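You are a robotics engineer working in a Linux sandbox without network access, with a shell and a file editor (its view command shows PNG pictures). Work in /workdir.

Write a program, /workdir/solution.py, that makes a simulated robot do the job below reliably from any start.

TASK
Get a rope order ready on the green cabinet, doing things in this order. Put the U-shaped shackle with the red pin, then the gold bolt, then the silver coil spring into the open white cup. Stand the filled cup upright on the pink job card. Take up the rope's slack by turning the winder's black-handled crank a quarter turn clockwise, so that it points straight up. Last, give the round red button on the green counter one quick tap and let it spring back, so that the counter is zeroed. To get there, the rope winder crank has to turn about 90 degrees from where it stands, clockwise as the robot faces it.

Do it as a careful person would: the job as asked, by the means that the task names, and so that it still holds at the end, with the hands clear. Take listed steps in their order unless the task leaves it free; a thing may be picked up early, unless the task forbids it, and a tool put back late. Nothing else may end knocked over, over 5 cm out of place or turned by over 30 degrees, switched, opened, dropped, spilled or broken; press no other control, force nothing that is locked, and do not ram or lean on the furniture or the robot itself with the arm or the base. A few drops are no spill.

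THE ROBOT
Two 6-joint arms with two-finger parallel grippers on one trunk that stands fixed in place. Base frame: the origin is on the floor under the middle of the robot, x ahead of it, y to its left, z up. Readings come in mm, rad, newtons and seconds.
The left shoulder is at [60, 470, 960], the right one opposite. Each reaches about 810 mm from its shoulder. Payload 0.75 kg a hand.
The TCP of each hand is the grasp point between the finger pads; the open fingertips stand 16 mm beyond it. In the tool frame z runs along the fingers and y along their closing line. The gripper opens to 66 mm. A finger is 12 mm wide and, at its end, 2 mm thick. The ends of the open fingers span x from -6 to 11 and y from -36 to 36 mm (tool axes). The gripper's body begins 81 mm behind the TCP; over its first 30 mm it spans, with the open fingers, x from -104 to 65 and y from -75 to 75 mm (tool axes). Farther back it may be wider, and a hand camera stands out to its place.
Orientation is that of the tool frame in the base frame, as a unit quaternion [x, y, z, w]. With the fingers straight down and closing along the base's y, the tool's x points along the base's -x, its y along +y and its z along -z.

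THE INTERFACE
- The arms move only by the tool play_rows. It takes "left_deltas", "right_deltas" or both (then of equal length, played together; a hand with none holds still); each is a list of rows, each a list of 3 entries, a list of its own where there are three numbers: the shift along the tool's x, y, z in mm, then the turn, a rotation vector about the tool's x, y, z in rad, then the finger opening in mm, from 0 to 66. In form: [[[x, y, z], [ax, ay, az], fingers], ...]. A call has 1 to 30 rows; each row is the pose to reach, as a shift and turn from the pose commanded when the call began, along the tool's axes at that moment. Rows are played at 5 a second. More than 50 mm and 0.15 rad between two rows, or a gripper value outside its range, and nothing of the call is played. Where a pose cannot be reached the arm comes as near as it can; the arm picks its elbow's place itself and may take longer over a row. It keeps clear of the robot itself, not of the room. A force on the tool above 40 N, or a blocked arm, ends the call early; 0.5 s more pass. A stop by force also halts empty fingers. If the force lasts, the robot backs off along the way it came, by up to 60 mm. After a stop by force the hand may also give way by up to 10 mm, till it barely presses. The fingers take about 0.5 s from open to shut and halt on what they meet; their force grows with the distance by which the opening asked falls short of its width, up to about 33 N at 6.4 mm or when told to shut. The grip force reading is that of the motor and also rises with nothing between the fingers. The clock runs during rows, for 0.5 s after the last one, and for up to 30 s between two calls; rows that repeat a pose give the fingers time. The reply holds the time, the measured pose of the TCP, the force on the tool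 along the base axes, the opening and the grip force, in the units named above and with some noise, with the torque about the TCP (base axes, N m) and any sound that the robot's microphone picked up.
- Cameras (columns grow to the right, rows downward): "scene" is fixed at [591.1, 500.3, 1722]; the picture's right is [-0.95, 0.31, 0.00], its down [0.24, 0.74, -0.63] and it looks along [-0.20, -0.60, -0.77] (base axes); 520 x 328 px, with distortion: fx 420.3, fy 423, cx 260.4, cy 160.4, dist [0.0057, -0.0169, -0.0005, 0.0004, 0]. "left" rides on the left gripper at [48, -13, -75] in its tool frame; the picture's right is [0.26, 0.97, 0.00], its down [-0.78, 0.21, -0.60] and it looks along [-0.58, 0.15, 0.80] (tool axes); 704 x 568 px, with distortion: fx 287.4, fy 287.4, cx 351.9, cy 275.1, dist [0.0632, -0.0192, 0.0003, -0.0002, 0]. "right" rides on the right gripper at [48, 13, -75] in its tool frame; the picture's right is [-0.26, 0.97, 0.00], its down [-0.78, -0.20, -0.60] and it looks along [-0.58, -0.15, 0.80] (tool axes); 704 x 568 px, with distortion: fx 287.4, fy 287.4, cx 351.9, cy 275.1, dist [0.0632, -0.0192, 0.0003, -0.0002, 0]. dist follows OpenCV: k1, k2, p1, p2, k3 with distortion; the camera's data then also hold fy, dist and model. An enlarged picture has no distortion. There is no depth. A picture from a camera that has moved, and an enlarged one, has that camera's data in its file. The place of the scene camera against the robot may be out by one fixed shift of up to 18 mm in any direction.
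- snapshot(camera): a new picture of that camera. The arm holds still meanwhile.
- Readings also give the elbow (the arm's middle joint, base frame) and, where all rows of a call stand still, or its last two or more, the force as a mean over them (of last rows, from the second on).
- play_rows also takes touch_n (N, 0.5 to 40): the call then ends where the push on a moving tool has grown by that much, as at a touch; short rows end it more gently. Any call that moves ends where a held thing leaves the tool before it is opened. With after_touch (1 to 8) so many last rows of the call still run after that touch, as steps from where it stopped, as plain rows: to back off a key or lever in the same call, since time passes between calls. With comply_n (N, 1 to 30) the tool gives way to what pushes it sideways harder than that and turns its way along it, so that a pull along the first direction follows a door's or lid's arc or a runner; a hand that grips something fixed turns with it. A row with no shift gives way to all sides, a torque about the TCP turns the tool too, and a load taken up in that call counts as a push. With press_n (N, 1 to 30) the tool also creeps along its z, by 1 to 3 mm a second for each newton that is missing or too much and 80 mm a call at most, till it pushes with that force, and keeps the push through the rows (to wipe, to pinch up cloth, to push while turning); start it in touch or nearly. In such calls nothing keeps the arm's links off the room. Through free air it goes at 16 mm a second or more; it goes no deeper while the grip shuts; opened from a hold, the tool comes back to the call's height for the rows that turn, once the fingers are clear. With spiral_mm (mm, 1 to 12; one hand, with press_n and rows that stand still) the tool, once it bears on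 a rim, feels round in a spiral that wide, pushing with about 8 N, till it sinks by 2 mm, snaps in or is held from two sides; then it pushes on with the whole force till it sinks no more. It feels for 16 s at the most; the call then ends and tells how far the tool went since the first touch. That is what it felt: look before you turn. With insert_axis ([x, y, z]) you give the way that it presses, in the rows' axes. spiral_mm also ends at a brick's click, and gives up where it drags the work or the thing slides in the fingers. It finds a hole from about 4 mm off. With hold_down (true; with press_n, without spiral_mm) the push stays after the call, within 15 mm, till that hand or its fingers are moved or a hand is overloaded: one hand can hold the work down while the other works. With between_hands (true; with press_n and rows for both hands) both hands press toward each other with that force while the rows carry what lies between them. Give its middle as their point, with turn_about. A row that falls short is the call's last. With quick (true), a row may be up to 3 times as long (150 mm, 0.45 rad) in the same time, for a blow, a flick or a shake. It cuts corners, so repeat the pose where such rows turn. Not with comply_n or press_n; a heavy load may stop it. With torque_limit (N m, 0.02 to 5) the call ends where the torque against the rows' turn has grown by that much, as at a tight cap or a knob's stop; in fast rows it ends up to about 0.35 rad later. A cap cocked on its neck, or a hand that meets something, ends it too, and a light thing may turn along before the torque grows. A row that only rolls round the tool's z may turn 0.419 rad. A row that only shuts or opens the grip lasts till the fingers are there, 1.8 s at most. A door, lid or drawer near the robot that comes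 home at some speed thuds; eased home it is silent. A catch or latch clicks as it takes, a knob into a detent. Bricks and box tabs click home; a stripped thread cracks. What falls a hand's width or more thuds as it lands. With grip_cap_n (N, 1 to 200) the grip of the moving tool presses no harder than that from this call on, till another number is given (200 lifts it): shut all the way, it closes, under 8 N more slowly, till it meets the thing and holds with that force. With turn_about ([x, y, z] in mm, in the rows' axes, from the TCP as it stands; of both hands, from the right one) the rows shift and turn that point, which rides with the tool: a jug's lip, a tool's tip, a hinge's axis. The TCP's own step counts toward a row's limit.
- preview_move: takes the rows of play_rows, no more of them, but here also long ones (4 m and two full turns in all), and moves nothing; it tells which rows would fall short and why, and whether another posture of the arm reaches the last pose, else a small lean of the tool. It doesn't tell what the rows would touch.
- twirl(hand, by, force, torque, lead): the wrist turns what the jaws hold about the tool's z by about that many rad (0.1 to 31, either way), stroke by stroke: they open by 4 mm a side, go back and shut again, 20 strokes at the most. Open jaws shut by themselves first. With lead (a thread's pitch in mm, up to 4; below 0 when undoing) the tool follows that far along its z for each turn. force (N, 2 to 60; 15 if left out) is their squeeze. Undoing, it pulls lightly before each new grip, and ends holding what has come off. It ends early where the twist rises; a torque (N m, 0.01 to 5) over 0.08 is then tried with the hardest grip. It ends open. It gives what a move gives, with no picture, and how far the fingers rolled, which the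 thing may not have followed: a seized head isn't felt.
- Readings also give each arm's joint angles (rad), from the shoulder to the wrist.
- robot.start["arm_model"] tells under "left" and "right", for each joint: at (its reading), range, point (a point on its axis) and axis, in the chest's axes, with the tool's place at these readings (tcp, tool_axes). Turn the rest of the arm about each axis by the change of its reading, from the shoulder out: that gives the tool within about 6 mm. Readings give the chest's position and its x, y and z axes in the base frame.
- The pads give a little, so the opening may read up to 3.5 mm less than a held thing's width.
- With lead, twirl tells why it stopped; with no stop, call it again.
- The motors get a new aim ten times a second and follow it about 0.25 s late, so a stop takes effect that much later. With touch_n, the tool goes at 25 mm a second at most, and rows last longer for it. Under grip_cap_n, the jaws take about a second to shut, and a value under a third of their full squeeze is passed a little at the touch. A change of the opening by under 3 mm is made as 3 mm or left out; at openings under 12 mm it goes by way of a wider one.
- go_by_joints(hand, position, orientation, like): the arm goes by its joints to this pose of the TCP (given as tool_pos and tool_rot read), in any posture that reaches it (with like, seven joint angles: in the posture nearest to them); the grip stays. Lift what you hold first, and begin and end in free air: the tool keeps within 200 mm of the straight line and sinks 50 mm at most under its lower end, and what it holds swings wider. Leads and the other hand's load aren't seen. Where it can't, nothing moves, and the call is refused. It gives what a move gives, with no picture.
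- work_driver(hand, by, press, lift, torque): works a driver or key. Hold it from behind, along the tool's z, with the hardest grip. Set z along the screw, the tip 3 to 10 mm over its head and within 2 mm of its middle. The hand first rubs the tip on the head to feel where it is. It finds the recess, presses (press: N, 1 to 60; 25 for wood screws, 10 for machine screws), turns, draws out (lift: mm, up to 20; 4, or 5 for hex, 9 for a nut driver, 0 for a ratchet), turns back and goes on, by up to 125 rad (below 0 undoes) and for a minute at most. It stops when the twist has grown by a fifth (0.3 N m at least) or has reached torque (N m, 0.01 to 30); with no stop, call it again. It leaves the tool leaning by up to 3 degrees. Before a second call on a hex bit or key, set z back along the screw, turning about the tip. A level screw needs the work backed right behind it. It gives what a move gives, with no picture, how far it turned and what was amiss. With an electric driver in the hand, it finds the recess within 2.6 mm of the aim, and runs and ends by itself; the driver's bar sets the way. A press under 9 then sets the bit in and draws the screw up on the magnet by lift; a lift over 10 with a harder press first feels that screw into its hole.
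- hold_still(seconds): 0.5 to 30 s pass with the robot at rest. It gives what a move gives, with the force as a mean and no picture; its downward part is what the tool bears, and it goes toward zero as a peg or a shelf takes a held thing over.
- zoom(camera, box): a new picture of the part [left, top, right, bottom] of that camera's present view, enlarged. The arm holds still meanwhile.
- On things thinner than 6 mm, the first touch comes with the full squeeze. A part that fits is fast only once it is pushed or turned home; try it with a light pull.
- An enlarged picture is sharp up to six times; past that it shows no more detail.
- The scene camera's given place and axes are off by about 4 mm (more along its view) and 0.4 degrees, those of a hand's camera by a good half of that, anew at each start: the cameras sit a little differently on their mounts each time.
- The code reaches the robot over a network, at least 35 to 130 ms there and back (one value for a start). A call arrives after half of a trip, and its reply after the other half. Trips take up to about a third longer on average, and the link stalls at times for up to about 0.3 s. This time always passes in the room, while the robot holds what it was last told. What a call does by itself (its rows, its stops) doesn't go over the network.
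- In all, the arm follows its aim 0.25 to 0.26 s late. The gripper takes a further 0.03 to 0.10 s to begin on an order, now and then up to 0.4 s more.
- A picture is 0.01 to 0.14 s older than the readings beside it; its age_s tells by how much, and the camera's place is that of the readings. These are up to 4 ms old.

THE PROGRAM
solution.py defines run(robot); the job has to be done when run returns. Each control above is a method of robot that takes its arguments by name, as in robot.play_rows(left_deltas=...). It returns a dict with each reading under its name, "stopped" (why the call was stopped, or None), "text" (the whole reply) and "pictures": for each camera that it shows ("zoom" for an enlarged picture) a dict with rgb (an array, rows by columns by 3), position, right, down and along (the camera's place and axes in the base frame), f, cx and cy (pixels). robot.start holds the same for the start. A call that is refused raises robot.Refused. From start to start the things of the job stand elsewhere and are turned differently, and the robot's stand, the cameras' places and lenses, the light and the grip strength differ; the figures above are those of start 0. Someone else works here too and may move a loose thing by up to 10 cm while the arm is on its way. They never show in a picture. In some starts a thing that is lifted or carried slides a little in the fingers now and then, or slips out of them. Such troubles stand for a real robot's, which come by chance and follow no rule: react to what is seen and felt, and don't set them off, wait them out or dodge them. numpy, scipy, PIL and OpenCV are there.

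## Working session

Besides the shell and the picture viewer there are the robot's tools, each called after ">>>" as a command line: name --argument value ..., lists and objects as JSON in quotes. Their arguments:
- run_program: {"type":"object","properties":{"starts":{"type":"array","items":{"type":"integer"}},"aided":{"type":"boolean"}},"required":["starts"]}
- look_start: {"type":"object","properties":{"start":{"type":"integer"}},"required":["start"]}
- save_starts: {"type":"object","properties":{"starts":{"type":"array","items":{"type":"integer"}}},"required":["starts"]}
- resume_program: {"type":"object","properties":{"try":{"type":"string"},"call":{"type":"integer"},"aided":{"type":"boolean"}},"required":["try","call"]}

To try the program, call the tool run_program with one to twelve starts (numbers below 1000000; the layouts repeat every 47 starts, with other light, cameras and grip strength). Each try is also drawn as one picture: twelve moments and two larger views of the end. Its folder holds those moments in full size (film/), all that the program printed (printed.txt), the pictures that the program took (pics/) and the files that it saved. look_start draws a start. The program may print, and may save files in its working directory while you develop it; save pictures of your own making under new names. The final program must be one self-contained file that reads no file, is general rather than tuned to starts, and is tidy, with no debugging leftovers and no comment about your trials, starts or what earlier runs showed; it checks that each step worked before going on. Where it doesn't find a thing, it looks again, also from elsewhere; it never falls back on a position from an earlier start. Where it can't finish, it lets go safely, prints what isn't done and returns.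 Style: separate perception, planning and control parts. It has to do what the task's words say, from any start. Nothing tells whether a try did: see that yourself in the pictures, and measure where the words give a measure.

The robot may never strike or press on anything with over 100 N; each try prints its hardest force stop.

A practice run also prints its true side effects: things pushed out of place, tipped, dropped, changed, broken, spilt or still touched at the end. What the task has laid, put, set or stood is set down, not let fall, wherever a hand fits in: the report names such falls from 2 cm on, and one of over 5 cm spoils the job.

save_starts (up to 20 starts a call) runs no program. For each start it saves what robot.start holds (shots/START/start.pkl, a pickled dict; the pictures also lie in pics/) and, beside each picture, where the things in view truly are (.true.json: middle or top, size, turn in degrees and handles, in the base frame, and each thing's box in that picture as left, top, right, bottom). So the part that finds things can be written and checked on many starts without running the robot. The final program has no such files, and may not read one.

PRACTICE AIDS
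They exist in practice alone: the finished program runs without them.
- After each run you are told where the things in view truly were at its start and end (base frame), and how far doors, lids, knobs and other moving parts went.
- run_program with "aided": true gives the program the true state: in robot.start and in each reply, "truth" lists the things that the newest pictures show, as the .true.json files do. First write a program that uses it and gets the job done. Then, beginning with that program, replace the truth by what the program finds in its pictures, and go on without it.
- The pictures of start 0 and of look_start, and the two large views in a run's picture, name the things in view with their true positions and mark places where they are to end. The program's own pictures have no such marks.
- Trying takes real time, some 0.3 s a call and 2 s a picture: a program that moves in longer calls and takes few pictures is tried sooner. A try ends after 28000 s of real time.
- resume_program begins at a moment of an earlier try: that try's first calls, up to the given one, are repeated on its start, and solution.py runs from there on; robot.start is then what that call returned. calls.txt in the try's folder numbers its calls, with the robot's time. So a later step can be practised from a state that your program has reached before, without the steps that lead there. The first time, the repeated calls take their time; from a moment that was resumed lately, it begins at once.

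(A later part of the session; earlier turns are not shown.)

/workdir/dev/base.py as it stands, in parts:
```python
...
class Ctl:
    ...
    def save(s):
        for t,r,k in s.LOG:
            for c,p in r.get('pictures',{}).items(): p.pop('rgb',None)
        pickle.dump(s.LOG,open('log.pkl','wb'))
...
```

```bash
cd /workdir; cat src/35_moves.py src/40_control.py
```

```text
@dataclass
class Hold:
    """How a part is held, and how it goes into the cup."""
    place: float                # where along the part the fingers take it,
    height: float               # and how high
    width: float
    opening: float              # of the fingers as they come
    let_go: float               # how much they open to let go
    bed: float                  # how high over the cup's floor it is let go, on the parts before it
    aside: float                # how far beside the cup's middle


HOLDS = {SHACKLE: Hold(4, 5, 46, 66, 4.5, 0, 0), BOLT: Hold(0, 8, 18, 42, 8, 8, 19),
         SPRING: Hold(0, 9, 18, 42, 8, 11, -16)}
CUP_FLOOR, CUP_RIM, CUP_BORE = TOP + 5, TOP + 60, 48.5
FILL_HOVER = 40.0
RETAKE_OPENING, RETAKE_HOVER = 31.0, 85.0
PINCH_OPENING = 24.0
CARRY = 30 * Z
DRAG_OPENING, DRAG_HOVER, DRAG_PRESS = 50.0, 90.0, 3.0
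CRANK_OPENING, CRANK_HOVER = 50.0, 85.0


def balls_of(thing):
    """Balls that fill a thing."""
    if thing.kind is CUP:
        ring = heading(np.linspace(0, 2 * np.pi, 16, endpoint=False))
        rings = [np.c_[thing.pos + radius * ring + up * Z, np.full(16, 10)] for radius, up in ((42, 10), (46, 52))]
        return np.vstack(rings + [np.r_[thing.pos + 25 * Z, 25]])
    return np.vstack([np.c_[np.linspace(*thing.placed([start, end]), 9)[1:-1], np.full(7, radius)]
                      for start, end, radius in thing.kind.rods])


def angles(*degrees):
    return np.radians(degrees)


def best_of(planner, stages, cost, opening, wanted, least):
    """Index and cost of the best candidate; each stage holds one pose of every candidate."""
    q = np.stack([planner.joints(stage.pos, stage.rot) for stage in stages])
    return planner.choose(q, cost, opening, wanted, least, on_top=True)


def plan_grasp(planner, part, now):
    """A pose and an opening for taking a part off the top, and the part's balls in the hand; or None."""
    hold = HOLDS[part.kind]
    flip, skew, pitch, roll, slide, gap = grid(
        (0, np.pi), angles(0, -12, 12, -24, 24), angles(*range(-50, 51, 10)), angles(0, -10, 10, -20, 20),
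        (0, -9, 9), (-1, 4.5)).T
    rot = tool_axes(part.yaw + flip + skew, pitch, roll)
    pos = part.placed([hold.place, 0, 0]) + slide[:, None] * heading(part.yaw) - rot @ (TIP - hold.height * Z)
    cost = ((pitch / 0.55) ** 2 + (roll / 0.3) ** 2 + (skew / 0.27) ** 2 + (slide / 12) ** 2
            + 0.15 * planner.joints(pos, rot)[:, 5] ** 2 + 0.5 * (1 - rot[:, :, 0] @ now[:, 0]))
    best = (np.inf, None)
    for narrower in (0, 8):
        opening = hold.opening - narrower
        tips = np.vstack([finger_corners(FINGER[0], side, opening) for side in (1, -1)])
        poses = Pose(np.c_[pos[:, :2], TOP + gap - (rot[:, 2] @ tips.T).min(1)], rot)
        # How far the upper fingertip reaches past the part's widest place once the fingers are shut.
        bite = hold.height - gap - ((opening + hold.width) / 2 - hold.height) * np.abs(np.sin(roll))
        total = np.where(bite > 2, cost + narrower / 8 + (np.maximum(8 - bite, 0) / 2.5) ** 2, np.inf)
        index, total = best_of(planner, [poses, poses.back(25), poses.back(60)], total, opening, 8, 2)
        if total < best[0]:
            load = poses[index].local(balls_of(Thing(part.kind, part.pos, part.yaw + skew[index])))
            load[:, 1] -= load[:, 1].mean()
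            best = (total, (poses[index], opening, load))
    return best[1]


def plan_filling(planner, cup, hold, last):
    """Poses with the load just over the rim and as deep in the cup as the fingers fit, or None.

    The load comes to lie alongside the part that went in with the tool's axes `last`, if there is one.
    """
    turn, pitch, roll, ahead = grid(angles(*range(-165, 166, 15)), angles(*range(-25, 26, 5)),
                                    angles(0, -7, 7, -14, 14), (-8, -4, 0, 4, 8, 12, 16)).T
    bearing, opening = planner.bearing(cup.pos), hold.width + hold.let_go
    rot = tool_axes(bearing + turn, pitch, roll)
    middle = rot @ planner.load[:, :3].mean(0)
    pos = cup.pos + ahead[:, None] * heading(bearing) + hold.aside * rot[..., 1] - middle

    balls = np.vstack([finger_edges(opening), planner.load, BODY])
    points, radii = np.einsum('nij,kj->nki', rot, balls[:, :3]), balls[:, 3]
    bottom = points[..., 2] - radii
    out = norm((points + pos[:, None] - cup.pos)[..., :2])
    on_wall = (out + radii > CUP_BORE - 5 * (radii > 0)) & (out - radii < 60)
    pos[:, 2] = (np.where(on_wall, CUP_RIM + 2, CUP_FLOOR + hold.bed) - bottom).max(1)
    drop = pos[:, 2] + middle[:, 2] - planner.load[:, 3].mean() - CUP_FLOOR

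    inside = Pose(pos, rot)
    above = inside.shifted((CUP_RIM + 14 - pos[:, 2] - bottom.min(1))[:, None] * Z)
    cost = (pitch / 0.5) ** 2 + (roll / 0.4) ** 2 + (ahead / 25) ** 2 + 0.8 * turn ** 2 + (drop / 10) ** 2
    if last is not None:
        cost += 6 * (1 - rot[..., 1] @ last[:, 1])
    cost[drop >= 33] = np.inf
    index, _ = best_of(planner, [inside, above, above.back(FILL_HOVER)], cost, opening, 10, 3)
    return None if index is None else (above[index], inside[index])


def plan_retake(planner, cup, part):
    """The pose for taking a slim part that lies in the cup, or None."""
    along, flip, pitch, roll = grid((0, -8, 8, -16, 16), (0, np.pi), angles(*range(-24, 25, 6)),
                                    angles(*range(-24, 25, 3))).T
    rot = tool_axes(part.yaw + flip, pitch, roll)
    poses = Pose(part.placed(along[:, None] * X + 4 * Z) - rot @ TIP, rot)
    edges = np.einsum('nij,kj->nki', rot, finger_edges(RETAKE_OPENING)[:, :3]) + poses.back(6).pos[:, None]
    out = np.where(edges[..., 2] < CUP_RIM, norm((edges - cup.pos)[..., :2]), 0).max(1)
    cost = ((pitch / 0.5) ** 2 + (roll / 0.27) ** 2 + (along / 20) ** 2 + (np.maximum(out - CUP_BORE + 4, 0) / 3) ** 2
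            + 0.15 * planner.joints(poses.pos, rot)[:, 5] ** 2)
    cost[out > CUP_BORE + 6] = np.inf
    index, _ = best_of(planner, [poses, poses.back(RETAKE_HOVER)], cost, RETAKE_OPENING, 10, 3)
    return None if index is None else poses[index]


def plan_pinch(planner, cup, goal):
    """Poses for taking the cup by its wall and for standing it at a goal, and its balls in the hand; or None."""
    place, flip, pitch, swing = grid(angles(*range(0, 360, 10)), (1, -1), angles(-55, *range(-50, 51, 10), 55, 60, -60),
                                     angles(0, -30, 30, -60, 60)).T
    rot = tool_axes(place + flip * np.pi / 2, pitch, flip / 12)
    depth = 24 - 7 * np.abs(pitch)
    middle = cup.pos + (53.5 - depth / 24)[:, None] * heading(place) + (60 - depth / 2)[:, None] * Z
    take = Pose(middle - rot @ TIP + (depth / 2 / np.cos(pitch))[:, None] * rot[..., 2], rot)
    turn = about(2, planner.bearing(goal) - planner.bearing(cup.pos) + swing)
    stand = take.turned(turn, cup.pos).shifted(goal - cup.pos)
    spin = planner.joints(take.pos, take.rot)[:, 5]
    stages = [take, take.back(50), take.shifted(CARRY), stand, stand.back(50), stand.shifted(CARRY)]
    cost = (pitch / 0.5) ** 2 + 0.3 * swing ** 2 + 0.2 * spin ** 2
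    index, _ = best_of(planner, stages, cost, PINCH_OPENING, 15, 4)
    return None if index is None else (take[index], stand[index], take[index].local(balls_of(cup)))


def room_at(planner, places, radius):
    """How much room a round thing has at places on the top."""
    return np.min([solid.distance(places + up * Z) for solid in planner.solids for up in (3, 10, 60)], 0) - radius


def inside_top(places):
    """How far places lie inside the borders of the top."""
    return np.minimum(places - CABINET.low, CABINET.high - places)[..., :2].min(-1)


def off_card(card, places):
    """How far places on the top are from a card."""
    return Box((-63.5, 63.5), (-38, 38), (-1, 1)).distance((places - card.pos) @ about(2, card.yaw))


def card_turn(card, home):
    """The least turn that lines a card up with its home."""
    return (home.yaw - card.yaw + np.pi / 2) % np.pi - np.pi / 2


def plan_drag(planner, card, home):
    """Poses between which both fingertips, pressed on the card, slide it to its home; or None."""
    along, turn, pitch = grid((0, -12, 12, -24, 24), angles(*range(0, 360, 30)), angles(*range(-50, 51, 10))).T
    rot = tool_axes(card.yaw + turn, pitch)
    tips = np.vstack([finger_corners(FINGER[0], side, DRAG_OPENING) for side in (1, -1)])
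    start = Pose(card.placed(along[:, None] * X) - rot @ TIP, rot)
    start.pos[:, 2] = TOP - DRAG_PRESS - (rot[:, 2] @ tips.T).min(1)
    end = start.turned(about(2, card_turn(card, home)), card.pos).shifted(home.pos - card.pos)
    cost = (pitch / 0.5) ** 2 + (along / 30) ** 2 + 0.15 * planner.joints(start.pos, rot)[:, 5] ** 2
    cost[inside_top(np.einsum('nij,kj->nki', rot, tips) + start.pos[:, None]).min(1) < 8] = np.inf
    index, _ = best_of(planner, [start, start.back(DRAG_HOVER), end, end.back(DRAG_HOVER)], cost, DRAG_OPENING, 15, 4)
    return None if index is None else (start[index], end[index])


def plan_spare_place(planner, cards, now, shoulder):
    """A free place off the cards, within easy reach of a shoulder, to which the planner's arm can take a thing."""
    places = grid(np.arange(-95, 160, 8), np.arange(-370, 100, 8), [TOP])
    room, reach = room_at(planner, places, 55), norm((places - shoulder)[:, :2])
    further = norm((places - planner.shoulder)[:, :2]) - max(norm((now - planner.shoulder)[:2]) - 30, 545)
    wants = [(reach - 545) / 30, (200 - reach) / 10, further / 15, (40 - room) / 20]
    wants += [(67 - off_card(card, places)) / 6 for card in cards]
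    return places[np.where(room > 6, (np.maximum(wants, 0) ** 2).sum(0) + norm(places - now) / 200, np.inf).argmin()]


def plan_place_on_card(planner, card):
    """The place nearest to the card's middle where the cup has room."""
    places = card.pos + grid(*[np.arange(-18, 19, 3)] * 2, [0])
    return places[(norm(places - card.pos) + 5 * np.maximum(6 - room_at(planner, places, 55), 0)).argmin()]


def plan_crank(planner, start, end):
    """The pose for holding the crank's handle at angle `start` that can follow it to `end`, and its cost."""
    slant, lean, flip = grid(angles(0, -20, 20, -40, 40, 180, 160, 200), angles(*range(15, 91, 15)), (0, np.pi)).T
    rot = about(0, start + slant - np.pi / 2) @ tool_axes(0.0, lean, spin=flip)
    middle = PIVOT + CRANK_RADIUS * about(0, start) @ Y - 50 * X
    hold = Pose(middle - rot @ (TIP - 14 * Z), rot)
    stages = [hold.turned(about(0, share * (end - start)), PIVOT) for share in np.linspace(0, 1, 7)]
    stages += [stages[0].back(CRANK_HOVER), stages[-1].back(CRANK_HOVER)]
    q = np.stack([planner.joints(stage.pos, stage.rot) for stage in stages])
    swept = np.abs(np.diff(q[:7], axis=0)).sum(0)
    cost = 2 * np.sin(slant) ** 2 + (lean - 0.8) ** 2 + 0.1 * (swept ** 2).sum(1)
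    index, cost = planner.choose(q, cost, CRANK_OPENING, 15, 5)
    return (None, cost) if index is None else (hold[index], cost)


def plan_tap(planner):
    """The pose at which the shut fingertips just touch the button, and its cost."""
    yaw, pitch, spin = grid(angles(*range(-45, 46, 15)), angles(*range(35, 81, 9)), angles(0, -45, 45, -90, 90)).T
    rot = tool_axes(yaw, pitch, spin=spin)
    tips = rot @ np.vstack([finger_corners(FINGER[0], side, 0) for side in (1, -1)]).T
    lead = np.exp(tips[:, 0] / 2)
    pos = BUTTON - np.einsum('nik,nk->ni', tips, lead / lead.sum(1, keepdims=True))
    pos[:, 0] = BUTTON[0] - tips[:, 0].max(1)
    poses = Pose(pos, rot)
    cost = 3 * (1 - rot[:, 0, 2]) + 0.3 * spin ** 2
    index, cost = best_of(planner, [poses, poses.shifted(-40 * X)], cost, 0, 14, 6)
    return (None, cost) if index is None else (poses[index], cost)


# ======================================================================================
# Control
# ======================================================================================
class Trouble(Exception):
    """A step did not go as planned."""


class Arm:
    """One arm. Its joints stick, so commands lead the wanted angles by the lag that the joints show."""

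    def __init__(self, robot, side):
        self.robot, self.side = robot, side
        self.kin = Kinematics(robot.start['arm_model'][side], np.array(robot.start['chest position']))
        self.read(robot.start)
        self.calibration = Calibration(self.kin, self.q, View(robot.start['pictures'][side]))
        self.command = self.kin.forward(self.q)
        self.command_known = False
        self.opening = WIDE_OPEN
        self.way = np.ones(6, int)
        self.learnt_lag = np.zeros((2, 6))
        self.load, self.least_width = NO_LOAD, -1.0
        self.way_out = None     # at close quarters: the pose to draw back to, and the opening that frees the fingers
        self.at_rest = True

    def read(self, reply):
        self.reply = reply
        self.q = self.kin.angles(reply[self.side + '_joint angles'])
        self.width = reply[self.side + '_grip_width']

    def pose(self):
        return Pose(*self.calibration.tool(self.q))

    def solids(self):
        elbow, wrist, pos, _ = self.calibration.links(self.q)
        return [Rod(elbow, wrist, 55), Rod(wrist, pos, 90)]

    def load_corners(self):
        """Corners round each ball of what the hand carries, in the station frame."""
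        corners = self.load[:, None, :3] + (self.load[:, None, 3:] + 1.5) * grid(*[(-1, 1)] * 3)
        return list(corners @ self.pose().rot.T + self.pose().pos)

    def lag(self, q, way):
        """Reading minus command for joints that last moved back (way 0) or forward (way 1)."""
        weight = 1.44 * np.sin(q[1] + self.kin.bend) + 2.33 * np.sin(q[1] + q[2])
        usual = np.radians([[0.15, max(weight - 1.2, 0.5), 0.9, 0.2, 0.3, 0.15], [-0.1, -0.05, 0.0, -0.1, -0.25, -0.1]])
        return (usual + self.learnt_lag)[way, range(6)]

    def commands(self, path):
        """Commanded joint angles that make the readings follow a path."""
        turning_point, commands = self.q, []
        for q in path:
            step = q - turning_point
            moves = np.where(self.way == 1, (step > 0) | (step < -0.002), (step < 0) | (step > 0.002))
            self.way = np.where(moves, step > 0, self.way).astype(int)
            turning_point = np.where(moves, q, turning_point)
            commands.append(turning_point - self.lag(q, self.way))
        return np.array(commands)

    def poses(self, commands, speed):
        """Poses along commanded joint angles, one a row, at this speed in mm/s."""
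        corners = np.vstack([self.kin.inverse(*self.command), commands])
        pos, rot = self.kin.forward(corners)
        turns = norm(to_rotvec(rot[1:] @ np.swapaxes(rot[:-1], 1, 2)))
        rows = np.r_[0, np.cumsum(np.maximum(norm(np.diff(pos, axis=0)), 330 * turns) * 5 / speed + 1e-6)]
        marks = np.linspace(0, rows[-1], int(np.ceil(rows[-1])) + 1)[1:]
        return list(zip(*self.kin.forward(np.stack([np.interp(marks, rows, c) for c in corners.T], 1))))

    def play(self, poses):
        """Play commanded poses; returns why the arm stopped early, or None."""
        for first in range(0, len(poses), 30):
            part, (pos, rot) = poses[first:first + 30], self.command
            rows = [[(rot.T @ (p - pos)).tolist(), to_rotvec(rot.T @ r).tolist(), float(self.opening)] for p, r in part]
            self.read(self.robot.play_rows(**{self.side + '_deltas': rows}))
            stopped, self.command = self.reply['stopped'], part[-1]
            if stopped:
                self.command, self.command_known = self.kin.forward(self.q), False
            if self.width < self.least_width:
                raise Trouble('what was held slipped out of the fingers')
            if stopped:
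                return stopped
        return None

    def take_bearings(self):
        """After a stop the commanded pose is only roughly known, so set it afresh. For free air only."""
        if not self.command_known:
            pos, rot = self.kin.forward(self.q - self.lag(self.q, self.way))
            self.read(self.robot.go_by_joints(hand=self.side, position=pos.tolist(),
                                              orientation=Rotation.from_matrix(rot).as_quat().tolist(),
                                              like=self.reply[self.side + '_joint angles']))
            self.command_known = not self.reply['stopped']
            self.command = (pos, rot) if self.command_known else self.kin.forward(self.q)

    def follow(self, path, speed=200, free=True):
        """Move along joint angles. Moves through free air also refine the lag.

        The move is taken up again after a harmless stop: where a thing that was let go has left the fingers, or
        where, with the elbow nearly straight, friction alone reads as too much force.
        """
        start, stalls = self.q, 0
        while True:
            before, commands = self.pose().pos, self.commands(path)
            stopped = self.play(self.poses(commands, speed))
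            if not stopped:
                break
            stalls += 0.25 if norm(self.pose().pos - before) > 10 else 1
            harmless = ('left the tool' in stopped and not len(self.load)) or ('force' in stopped and self.q[2] < 0.9)
            if stalls > 2 or not harmless:
                raise Trouble(stopped)
            path = path[norm(path - self.q).argmin():]
        if free and self.command_known:
            surprise = self.q - commands[-1] - self.lag(self.q, self.way)
            moved = np.abs(self.q - start) > 0.004
            self.learnt_lag[self.way, range(6)] += 0.6 * moved * np.clip(surprise, -0.012, 0.012)

    def trace(self, poses, speed):
        """Move through poses that lie close together."""
        self.follow(np.array([self.calibration.joints(pose.pos, pose.rot) for pose in poses]), speed, free=False)

    def slide(self, pose, speed=100, free=True):
        """Move straight to a pose."""
        here = self.pose()
        turn = to_rotvec(pose.rot @ here.rot.T)
        share = np.linspace(0, 1, int(max(norm(pose.pos - here.pos) / 8, norm(turn) / 0.04)) + 2)[1:, None]
        path = self.calibration.joints(here.pos + share * (pose.pos - here.pos), from_rotvec(share * turn) @ here.rot)
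        self.follow(path, speed, free)

    def settle(self, pose):
        """Correct the arm, in free air, till it has this pose."""
        for _ in range(2):
            if norm(self.pose().pos - pose.pos) > 2.5:
                self.slide(pose, 60)

    def reach(self, pose, speed, last=16):
        """Move straight onto a pose, making up on the last stretch for how far the hand has strayed."""
        midway = pose.shifted(last * unit(self.pose().pos - pose.pos))
        self.slide(midway, 1.5 * speed, free=False)
        self.slide(pose.shifted(np.clip(midway.pos - self.pose().pos, -5, 5)), speed, free=False)

    def lower(self, pose, speed):
        """Reach for a pose with a load, which may touch down a little sooner."""
        try:
            self.reach(pose, speed)
        except Trouble:
            if 'force' not in (self.reply['stopped'] or '') or norm(self.pose().pos - pose.pos) > 22:
                raise

    def stroke(self, poses):
        """Go through a few poses without a pause, a fifth of a second for each."""
        path = np.array([self.calibration.joints(pose.pos, pose.rot) for pose in poses])
        return self.play(list(zip(*self.kin.forward(self.commands(path)))))

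    def draw_back(self):
        """Leave close quarters."""
        if self.way_out:
            (pose, opening), self.way_out = self.way_out, None
            if not len(self.load) and opening > self.width + 3:
                self.grip(opening, 2)
            self.slide(pose, free=False)

    def carry(self, load=NO_LOAD, least_width=-1.0):
        """Note what the hand carries, and the width under which it is gone; without arguments, nothing."""
        self.load, self.least_width = load, least_width

    def grip(self, opening, rows=1):
        self.opening = opening
        self.play([self.command] * rows)

    def look(self):
        """A view from the hand's camera, once the arm is at rest."""
        self.play([self.command])
        return self.calibration.level(self.robot.snapshot(camera=self.side)['pictures'][self.side], self.width)
```

>>> run_program --starts '[39,41,42,43,44,45]'

```text
start 39: the program ran to its end; ended at 181 s after 144 calls; force stops 0; side effects: none; picture: runs/040_start39/film.png
truly, at the start (base frame, mm): shackle middle [319.0, -300.0, 885.0], turned -10.0 degrees; stain cup middle [561.0, -158.0, 910.0], turned -60.0 degrees; hex bolt middle [302.0, -194.0, 891.0], turned 64.0 degrees; coil spring middle [416.0, -216.0, 889.0], turned 58.0 degrees; index card middle [407.0, -342.0, 881.0], turned 103.0 degrees; rope winder crank middle [484.0, 12.0, 1050.0], turned to 90.0 degrees (shut 0.0, open 360.0); counter reset button middle [411.0, 195.0, 935.0], slid to -0.0 (shut 0.0, open 6.0); rope reel middle [530.0, 200.0, 1180.0], turned to 55.8 degrees (shut 0.0, open 360.0); new oil filter middle [550.0, -328.0, 917.0], turned -90.0 degrees; stock spares drawer middle [362.0, -293.0, 778.0], slid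 to 0.0 (shut 0.0, open 288.0); stock pliers drawer middle [362.0, 193.0, 778.0], slid to 0.0 (shut 0.0, open 288.0); stock drivers drawer middle [362.0, -50.0, 778.0], slid to 0.0 (shut 0.0, open 288.0); organizer m4 drawer middle [546.0, -557.0, 1229.0], slid to -0.0 (shut 0.0, open 116.0)
truly, at the end (base frame, mm): shackle middle [408.0, -336.0, 892.0], turned 21.0 degrees; stain cup middle [410.0, -334.0, 912.0], turned -68.0 degrees; hex bolt middle [402.0, -312.0, 907.0], turned 14.0 degrees; coil spring middle [426.0, -357.0, 901.0], turned 34.0 degrees; index card middle [408.0, -342.0, 881.0], turned 103.0 degrees; rope winder crank middle [484.0, 10.0, 1052.0], turned to 181.2 degrees (shut 0.0, open 360.0); counter reset button middle [411.0, 195.0, 935.0], slid to -0.0 (shut 0.0, open 6.0); rope reel middle [530.0, 200.0, 1180.0], turned to 112.3 degrees (shut 0.0, open 360.0); stock spares drawer middle [362.0, -293.0, 778.0], slid to 0.0 (shut 0.0, open 288.0); hex nut middle [356.0, -612.0, 886.0], turned -81.0 degrees; new oil filter middle [550.0, -328.0, 917.0], turned -90.0 degrees; stock pliers drawer middle [362.0, 193.0, 778.0], slid to 0.0 (shut 0.0, open 288.0); organizer m4 drawer middle [546.0, -557.0, 1229.0], slid to -0.0 (shut 0.0, open 116.0); nut bin middle [500.0, -600.0, 917.0], turned -90.0 degrees; organizer 5/16 drawer middle [546.0, -557.0, 1295.0], slid to 0.0 (shut 0.0, open 116.0); stock bits drawer middle [362.0, -607.0, 778.0], slid to 0.0 (shut 0.0, open 288.0)
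truly, parts that move: rope winder crank turns from 0 (shut) to 360 (open) degrees: 90 at the start, 88.2 to 181.2 on the way, 181.2 at the end; counter reset button slides from 0 (shut) to 6 (open) mm: -0 at the start, -0 to -0 on the way, -0 at the end; rope reel turns from 0 (shut) to 360 (open) degrees: 55.8 at the start, 54.7 to 112.3 on the way, 112.3 at the end; stock spares drawer slides from 0 (shut) to 288 (open) mm: 0 at the start, 0 to 0 on the way, 0 at the end; stock pliers drawer slides from 0 (shut) to 288 (open) mm: 0 at the start, 0 to 0 on the way, 0 at the end; stock drivers drawer slides from 0 (shut) to 288 (open) mm: 0 at the start, 0 to 0 on the way, 0 at the end; organizer m4 drawer slides from 0 (shut) to 116 (open) mm: -0 at the start, -0 to -0 on the way, -0 at the end; organizer 5/16 drawer slides from 0 (shut) to 116 (open) mm: 0 at the start, 0 to 0 on the way, 0 at the end
   [call 139: heard: click]

start 41: the program ran to its end; ended at 181 s after 153 calls; force stops 0; side effects: none; picture: runs/040_start41/film.png
truly, at the start (base frame, mm): shackle middle [427.0, -317.0, 885.0], turned 179.0 degrees; stain cup middle [569.0, -123.0, 910.0], turned -10.0 degrees; hex bolt middle [445.0, -141.0, 891.0], turned 8.0 degrees; coil spring middle [490.0, 42.0, 889.0], turned 158.0 degrees; index card middle [534.0, -319.0, 881.0], turned -75.0 degrees; rope winder crank middle [634.0, 62.0, 1050.0], turned to 90.0 degrees (shut 0.0, open 360.0); counter reset button middle [561.0, 245.0, 935.0], slid to -0.0 (shut 0.0, open 6.0); rope reel middle [680.0, 250.0, 1180.0], turned to 55.8 degrees (shut 0.0, open 360.0)
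truly, at the end (base frame, mm): shackle middle [537.0, -321.0, 892.0], turned -168.0 degrees; stain cup middle [533.0, -321.0, 912.0], turned -24.0 degrees; hex bolt middle [533.0, -301.0, 908.0], turned -8.0 degrees; coil spring middle [540.0, -337.0, 907.0], turned 165.0 degrees; index card middle [535.0, -315.0, 881.0], turned -75.0 degrees; rope winder crank middle [634.0, 60.0, 1052.0], turned to 177.7 degrees (shut 0.0, open 360.0); counter reset button middle [561.0, 245.0, 935.0], slid to -0.0 (shut 0.0, open 6.0); hex nut middle [506.0, -562.0, 886.0], turned -81.0 degrees; stock spares drawer middle [512.0, -243.0, 778.0], slid to 0.0 (shut 0.0, open 288.0); new oil filter middle [667.0, -250.0, 917.0], turned -90.0 degrees; hex nut middle [470.0, -600.0, 886.0], turned -108.0 degrees; rope reel middle [680.0, 250.0, 1180.0], turned to 110.2 degrees (shut 0.0, open 360.0); organizer m4 drawer middle [696.0, -507.0, 1229.0], slid to -0.0 (shut 0.0, open 116.0); stock pliers drawer middle [512.0, 243.0, 778.0], slid to 0.0 (shut 0.0, open 288.0); hex nut middle [510.0, -628.0, 886.0], turned -70.0 degrees; organizer 5/16 drawer middle [696.0, -507.0, 1295.0], slid to 0.0 (shut 0.0, open 116.0)
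truly, parts that move: rope winder crank turns from 0 (shut) to 360 (open) degrees: 90 at the start, 89.7 to 177.7 on the way, 177.7 at the end; counter reset button slides from 0 (shut) to 6 (open) mm: -0 at the start, -0 to -0 on the way, -0 at the end; rope reel turns from 0 (shut) to 360 (open) degrees: 55.8 at the start, 55.6 to 110.2 on the way, 110.2 at the end; stock pliers drawer slides from 0 (shut) to 288 (open) mm: 0 at the start, 0 to 0 on the way, 0 at the end; organizer m4 drawer slides from 0 (shut) to 116 (open) mm: -0 at the start, -0 to -0 on the way, -0 at the end; stock spares drawer slides from 0 (shut) to 288 (open) mm: 0 at the start, 0 to 0 on the way, 0 at the end; organizer 5/16 drawer slides from 0 (shut) to 116 (open) mm: 0 at the start, 0 to 0 on the way, 0 at the end; organizer clips drawer slides from 0 (shut) to 116 (open) mm: 0 at the start, 0 to 0 on the way, 0 at the end
   [call 148: heard: click]

start 42: the program ran to its end; ended at 227 s after 196 calls; force stops 0; side effects: none; picture: runs/040_start42/film.png
truly, at the start (base frame, mm): shackle middle [437.0, -233.0, 885.0], turned 172.0 degrees; stain cup middle [650.0, -106.0, 910.0], turned -24.0 degrees; hex bolt middle [378.0, -68.0, 891.0], turned -156.0 degrees; coil spring middle [421.0, 6.0, 889.0], turned 61.0 degrees; index card middle [579.0, -314.0, 881.0], turned 87.0 degrees; rope winder crank middle [584.0, 62.0, 1050.0], turned to 90.0 degrees (shut 0.0, open 360.0); counter reset button middle [511.0, 245.0, 935.0], slid to -0.0 (shut 0.0, open 6.0); rope reel middle [630.0, 250.0, 1180.0], turned to 55.8 degrees (shut 0.0, open 360.0); stock drivers drawer middle [462.0, 0.0, 778.0], slid to 0.0 (shut 0.0, open 288.0); screwdriver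 middle [497.0, -51.0, 746.0], turned 21.0 degrees; stock pliers drawer middle [462.0, 243.0, 778.0], slid to 0.0 (shut 0.0, open 288.0); screwdriver middle [461.0, 94.0, 746.0], turned 0.0 degrees; stock spares drawer middle [462.0, -243.0, 778.0], slid to 0.0 (shut 0.0, open 288.0)
truly, at the end (base frame, mm): shackle middle [583.0, -319.0, 892.0], turned -164.0 degrees; stain cup middle [578.0, -319.0, 912.0], turned -36.0 degrees; hex bolt middle [573.0, -296.0, 905.0], turned -165.0 degrees; coil spring middle [581.0, -335.0, 906.0], turned 0.0 degrees; index card middle [581.0, -312.0, 881.0], turned 87.0 degrees; rope winder crank middle [584.0, 60.0, 1052.0], turned to 180.0 degrees (shut 0.0, open 360.0); counter reset button middle [511.0, 245.0, 935.0], slid to -0.0 (shut 0.0, open 6.0); hex nut middle [456.0, -562.0, 886.0], turned -81.0 degrees; hex nut middle [420.0, -600.0, 886.0], turned -108.0 degrees; rope reel middle [630.0, 250.0, 1180.0], turned to 111.6 degrees (shut 0.0, open 360.0); stock spares drawer middle [462.0, -243.0, 778.0], slid to 0.0 (shut 0.0, open 288.0); hex nut middle [460.0, -628.0, 886.0], turned -70.0 degrees; organizer m4 drawer middle [646.0, -507.0, 1229.0], slid to -0.0 (shut 0.0, open 116.0); nut bin middle [600.0, -550.0, 917.0], turned -90.0 degrees; organizer 5/16 drawer middle [646.0, -507.0, 1295.0], slid to 0.0 (shut 0.0, open 116.0); stock bits drawer middle [462.0, -557.0, 778.0], slid to 0.0 (shut 0.0, open 288.0)
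truly, parts that move: rope winder crank turns from 0 (shut) to 360 (open) degrees: 90 at the start, 88.4 to 180 on the way, 180 at the end; counter reset button slides from 0 (shut) to 6 (open) mm: -0 at the start, -0 to -0 on the way, -0 at the end; rope reel turns from 0 (shut) to 360 (open) degrees: 55.8 at the start, 54.8 to 111.6 on the way, 111.6 at the end; stock drivers drawer slides from 0 (shut) to 288 (open) mm: 0 at the start, 0 to 0 on the way, 0 at the end; stock pliers drawer slides from 0 (shut) to 288 (open) mm: 0 at the start, 0 to 0 on the way, 0 at the end; stock spares drawer slides from 0 (shut) to 288 (open) mm: 0 at the start, 0 to 0 on the way, 0 at the end; organizer m4 drawer slides from 0 (shut) to 116 (open) mm: -0 at the start, -0 to -0 on the way, -0 at the end; organizer 5/16 drawer slides from 0 (shut) to 116 (open) mm: 0 at the start, 0 to 0 on the way, 0 at the end
   [call 191: heard: click]

start 43: the program ran to its end; ended at 228 s after 187 calls; force stops 0; side effects: none; picture: runs/040_start43/film.png
truly, at the start (base frame, mm): shackle middle [442.0, -311.0, 885.0], turned -93.0 degrees; stain cup middle [655.0, -130.0, 910.0], turned -77.0 degrees; hex bolt middle [461.0, -180.0, 891.0], turned 39.0 degrees; coil spring middle [373.0, -165.0, 889.0], turned 61.0 degrees; index card middle [584.0, -310.0, 881.0], turned -165.0 degrees; rope winder crank middle [584.0, 62.0, 1050.0], turned to 90.0 degrees (shut 0.0, open 360.0); counter reset button middle [511.0, 245.0, 935.0], slid to -0.0 (shut 0.0, open 6.0); rope reel middle [630.0, 250.0, 1180.0], turned to 55.8 degrees (shut 0.0, open 360.0); stock spares drawer middle [462.0, -243.0, 778.0], slid to 0.0 (shut 0.0, open 288.0); carburetor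 middle [417.0, -298.0, 763.0], turned -84.0 degrees; screwdriver middle [461.0, 94.0, 746.0], turned 0.0 degrees; stock drivers drawer middle [462.0, 0.0, 778.0], slid to 0.0 (shut 0.0, open 288.0); screwdriver middle [497.0, -51.0, 746.0], turned 21.0 degrees; stock pliers drawer middle [462.0, 243.0, 778.0], slid to 0.0 (shut 0.0, open 288.0)
truly, at the end (base frame, mm): shackle middle [593.0, -317.0, 892.0], turned -165.0 degrees; stain cup middle [586.0, -315.0, 912.0], turned -93.0 degrees; hex bolt middle [585.0, -294.0, 906.0], turned 8.0 degrees; coil spring middle [597.0, -331.0, 907.0], turned 15.0 degrees; index card middle [586.0, -308.0, 881.0], turned -165.0 degrees; rope winder crank middle [584.0, 60.0, 1052.0], turned to 179.7 degrees (shut 0.0, open 360.0); counter reset button middle [511.0, 245.0, 935.0], slid to -0.0 (shut 0.0, open 6.0); hex nut middle [456.0, -562.0, 886.0], turned -81.0 degrees; hex nut middle [420.0, -600.0, 886.0], turned -108.0 degrees; rope reel middle [630.0, 250.0, 1180.0], turned to 111.4 degrees (shut 0.0, open 360.0); fuse middle [629.0, -493.0, 1217.0], turned -85.0 degrees; stock spares drawer middle [462.0, -243.0, 778.0], slid to 0.0 (shut 0.0, open 288.0); stock pliers drawer middle [462.0, 243.0, 778.0], slid to 0.0 (shut 0.0, open 288.0); hex nut middle [460.0, -628.0, 886.0], turned -70.0 degrees; organizer m4 drawer middle [646.0, -507.0, 1229.0], slid to -0.0 (shut 0.0, open 116.0); nut bin middle [600.0, -550.0, 917.0], turned -90.0 degrees
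truly, parts that move: rope winder crank turns from 0 (shut) to 360 (open) degrees: 90 at the start, 88 to 179.7 on the way, 179.7 at the end; counter reset button slides from 0 (shut) to 6 (open) mm: -0 at the start, -0 to -0 on the way, -0 at the end; rope reel turns from 0 (shut) to 360 (open) degrees: 55.8 at the start, 54.5 to 111.4 on the way, 111.4 at the end; stock spares drawer slides from 0 (shut) to 288 (open) mm: 0 at the start, 0 to 0 on the way, 0 at the end; stock drivers drawer slides from 0 (shut) to 288 (open) mm: 0 at the start, 0 to 0 on the way, 0 at the end; stock pliers drawer slides from 0 (shut) to 288 (open) mm: 0 at the start, 0 to 0 on the way, 0 at the end; organizer m4 drawer slides from 0 (shut) to 116 (open) mm: -0 at the start, -0 to -0 on the way, -0 at the end; organizer 5/16 drawer slides from 0 (shut) to 116 (open) mm: 0 at the start, 0 to 0 on the way, 0 at the end
   [call 182: heard: click]

start 44: the program ran to its end; ended at 219 s after 181 calls; force stops 0; side effects: none; picture: runs/040_start44/film.png
truly, at the start (base frame, mm): shackle middle [371.0, -300.0, 885.0], turned -35.0 degrees; stain cup middle [588.0, -50.0, 910.0], turned 18.0 degrees; hex bolt middle [332.0, -186.0, 891.0], turned 74.0 degrees; coil spring middle [298.0, 79.0, 889.0], turned -23.0 degrees; index card middle [446.0, -177.0, 881.0], turned 4.0 degrees; rope winder crank middle [484.0, 112.0, 1050.0], turned to 90.0 degrees (shut 0.0, open 360.0); counter reset button middle [411.0, 295.0, 935.0], slid to -0.0 (shut 0.0, open 6.0); rope reel middle [530.0, 300.0, 1180.0], turned to 55.8 degrees (shut 0.0, open 360.0); stock pliers drawer middle [362.0, 293.0, 778.0], slid to 0.0 (shut 0.0, open 288.0); stock spares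 drawer middle [362.0, -193.0, 778.0], slid to 0.0 (shut 0.0, open 288.0); stock drivers drawer middle [362.0, 50.0, 778.0], slid to 0.0 (shut 0.0, open 288.0); new oil filter middle [606.0, -200.0, 918.0], turned -90.0 degrees
truly, at the end (base frame, mm): shackle middle [448.0, -172.0, 892.0], turned 38.0 degrees; stain cup middle [444.0, -176.0, 912.0], turned 19.0 degrees; hex bolt middle [440.0, -155.0, 908.0], turned 19.0 degrees; coil spring middle [464.0, -198.0, 901.0], turned 41.0 degrees; index card middle [447.0, -176.0, 881.0], turned 3.0 degrees; rope winder crank middle [484.0, 110.0, 1052.0], turned to 181.2 degrees (shut 0.0, open 360.0); counter reset button middle [411.0, 295.0, 935.0], slid to -0.0 (shut 0.0, open 6.0); rope reel middle [530.0, 300.0, 1180.0], turned to 112.4 degrees (shut 0.0, open 360.0); hex nut middle [356.0, -512.0, 886.0], turned -81.0 degrees; hex nut middle [320.0, -550.0, 886.0], turned -108.0 degrees; stock pliers drawer middle [362.0, 293.0, 778.0], slid to 0.0 (shut 0.0, open 288.0); stock spares drawer middle [362.0, -193.0, 778.0], slid to 0.0 (shut 0.0, open 288.0); organizer m4 drawer middle [546.0, -457.0, 1229.0], slid to -0.0 (shut 0.0, open 116.0); nut bin middle [500.0, -500.0, 917.0], turned -90.0 degrees; organizer 5/16 drawer middle [546.0, -457.0, 1295.0], slid to 0.0 (shut 0.0, open 116.0); stock bits drawer middle [362.0, -507.0, 778.0], slid to 0.0 (shut 0.0, open 288.0)
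truly, parts that move: rope winder crank turns from 0 (shut) to 360 (open) degrees: 90 at the start, 89.4 to 181.2 on the way, 181.2 at the end; counter reset button slides from 0 (shut) to 6 (open) mm: -0 at the start, -0 to -0 on the way, -0 at the end; rope reel turns from 0 (shut) to 360 (open) degrees: 55.8 at the start, 55.4 to 112.4 on the way, 112.4 at the end; stock pliers drawer slides from 0 (shut) to 288 (open) mm: 0 at the start, 0 to 0 on the way, 0 at the end; stock spares drawer slides from 0 (shut) to 288 (open) mm: 0 at the start, 0 to 0 on the way, 0 at the end; stock drivers drawer slides from 0 (shut) to 288 (open) mm: 0 at the start, 0 to 0 on the way, 0 at the end; organizer m4 drawer slides from 0 (shut) to 116 (open) mm: -0 at the start, -0 to -0 on the way, -0 at the end; organizer 5/16 drawer slides from 0 (shut) to 116 (open) mm: 0 at the start, 0 to 0 on the way, 0 at the end
   [call 176: heard: click]

start 45: the program ran to its end; ended at 202 s after 161 calls; force stops 0; side effects: none; picture: runs/040_start45/film.png
truly, at the start (base frame, mm): shackle middle [299.0, -344.0, 885.0], turned -61.0 degrees; stain cup middle [581.0, -272.0, 910.0], turned 172.0 degrees; hex bolt middle [340.0, -255.0, 891.0], turned -92.0 degrees; coil spring middle [277.0, -131.0, 889.0], turned 80.0 degrees; index card middle [432.0, -329.0, 881.0], turned -82.0 degrees; rope winder crank middle [484.0, 12.0, 1050.0], turned to 90.0 degrees (shut 0.0, open 360.0); counter reset button middle [411.0, 195.0, 935.0], slid to -0.0 (shut 0.0, open 6.0); rope reel middle [530.0, 200.0, 1180.0], turned to 55.8 degrees (shut 0.0, open 360.0); shop towel middle [430.0, 774.0, 1001.0], its own corners [[278.0, 852.0, 1001.0], [279.0, 847.0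, 1003.0], [579.0, 848.0, 1003.0], [579.0, 848.0, 1001.0]], 56% lying open; new oil filter middle [550.0, -385.0, 918.0], turned -90.0 degrees; stock spares drawer middle [362.0, -293.0, 778.0], slid to 0.0 (shut 0.0, open 288.0); stock drivers drawer middle [362.0, -50.0, 778.0], slid to 0.0 (shut 0.0, open 288.0); carburetor middle [317.0, -348.0, 763.0], turned -84.0 degrees
truly, at the end (base frame, mm): shackle middle [437.0, -324.0, 892.0], turned -38.0 degrees; stain cup middle [430.0, -327.0, 912.0], turned 172.0 degrees; hex bolt middle [444.0, -315.0, 908.0], turned 127.0 degrees; coil spring middle [434.0, -333.0, 907.0], turned -53.0 degrees; index card middle [434.0, -330.0, 881.0], turned -81.0 degrees; rope winder crank middle [484.0, 10.0, 1052.0], turned to 180.1 degrees (shut 0.0, open 360.0); counter reset button middle [411.0, 195.0, 935.0], slid to -0.0 (shut 0.0, open 6.0); rope reel middle [530.0, 200.0, 1180.0], turned to 111.6 degrees (shut 0.0, open 360.0); carburetor middle [317.0, -348.0, 763.0], turned -84.0 degrees; stock spares drawer middle [362.0, -293.0, 778.0], slid to 0.0 (shut 0.0, open 288.0); hex nut middle [356.0, -612.0, 886.0], turned -81.0 degrees; stock pliers drawer middle [362.0, 193.0, 778.0], slid to 0.0 (shut 0.0, open 288.0); new oil filter middle [550.0, -385.0, 918.0], turned -90.0 degrees; hex nut middle [320.0, -650.0, 886.0], turned -108.0 degrees; nut bin middle [500.0, -600.0, 917.0], turned -90.0 degrees; stock bits drawer middle [362.0, -607.0, 778.0], slid to 0.0 (shut 0.0, open 288.0)
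truly, parts that move: rope winder crank turns from 0 (shut) to 360 (open) degrees: 90 at the start, 89.5 to 180.1 on the way, 180.1 at the end; counter reset button slides from 0 (shut) to 6 (open) mm: -0 at the start, -0 to -0 on the way, -0 at the end; rope reel turns from 0 (shut) to 360 (open) degrees: 55.8 at the start, 55.5 to 111.6 on the way, 111.6 at the end; stock spares drawer slides from 0 (shut) to 288 (open) mm: 0 at the start, 0 to 0 on the way, 0 at the end; stock drivers drawer slides from 0 (shut) to 288 (open) mm: 0 at the start, 0 to 0 on the way, 0 at the end; stock bits drawer slides from 0 (shut) to 288 (open) mm: 0 at the start, 0 to 0 on the way, 0 at the end; stock brushes drawer slides from 0 (shut) to 288 (open) mm: 0 at the start, 0 to 0 on the way, 0 at the end; stock sprockets drawer slides from 0 (shut) to 288 (open) mm: 0 at the start, 0 to 0 on the way, 0 at the end
   [call 156: heard: click]
```

```bash
cd /workdir; for d in runs/040_*; do echo "== $d"; cat $d/printed.txt | cut -c1-200; done; ls runs/040_start39 runs/040_start39/pics | head -80
```

```text
== runs/040_start39
   [call 139: heard: click]
== runs/040_start41
   [call 148: heard: click]
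== runs/040_start42
   [call 191: heard: click]
== runs/040_start43
   [call 182: heard: click]
== runs/040_start44
   [call 176: heard: click]
== runs/040_start45
   [call 156: heard: click]
runs/040_start39:
calls.txt
film
film.png
log.pkl
pics
printed.txt
solution.py
views.pkl

runs/040_start39/pics:
000_left.json
000_left.png
000_right.json
000_right.png
000_scene.json
000_scene.png
007_right.json
007_right.png
010_right.json
010_right.png
014_right.json
014_right.png
018_right.json
018_right.png
035_right.json
035_right.png
038_right.json
038_right.png
049_right.json
049_right.png
059_right.json
059_right.png
062_right.json
062_right.png
073_right.json
073_right.png
083_right.json
083_right.png
086_right.json
086_right.png
098_right.json
098_right.png
108_right.json
108_right.png
111_right.json
111_right.png
129_right.json
129_right.png
132_right.json
132_right.png
137_left.json
137_left.png
140_left.json
140_left.png
144_left.json
144_left.png
158_left.json
158_left.png
161_left.json
161_left.png
169_left.json
169_left.png
```

View /workdir/runs/040_start39/film.png

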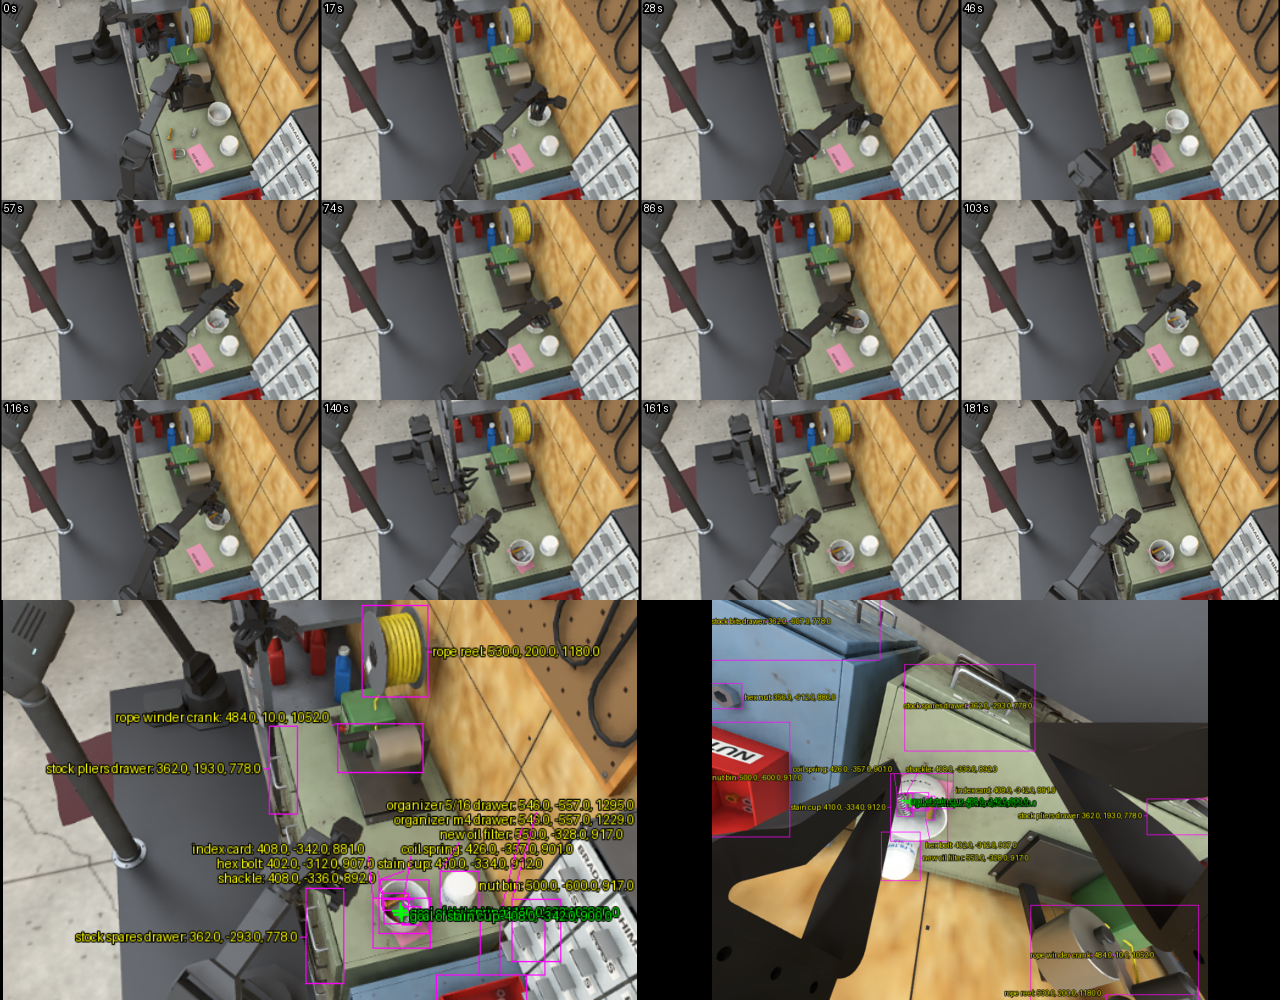

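```bash
cd /workdir; cat > dev/counter.py <<'EOF'
"""counter.py <run prefix>: last two hand pictures of each try side by side -> view/a.png"""
import sys, glob, os
from PIL import Image, ImageDraw
rows=[]
for d in sorted(glob.glob(f'/workdir/runs/{sys.argv[1]}_*')):
    p=sorted(glob.glob(d+'/pics/*.png'))[-2:]
    rows.append((os.path.basename(d),p))
W,H=352,284
n=len(rows); cols=2
im=Image.new('RGB',(W*2*cols,H*((n+cols-1)//cols)))
for i,(name,p) in enumerate(rows):
    for k,f in enumerate(p):
        a=Image.open(f).convert('RGB').crop((176,60,528,344))
        ImageDraw.Draw(a).text((3,3),name+' '+os.path.basename(f),fill='yellow')
        im.paste(a,((i%cols*2+k)*W,i//cols*H))
im.save('/workdir/view/a.png')
EOF
python dev/counter.py 040
```

```text
(no output)
```

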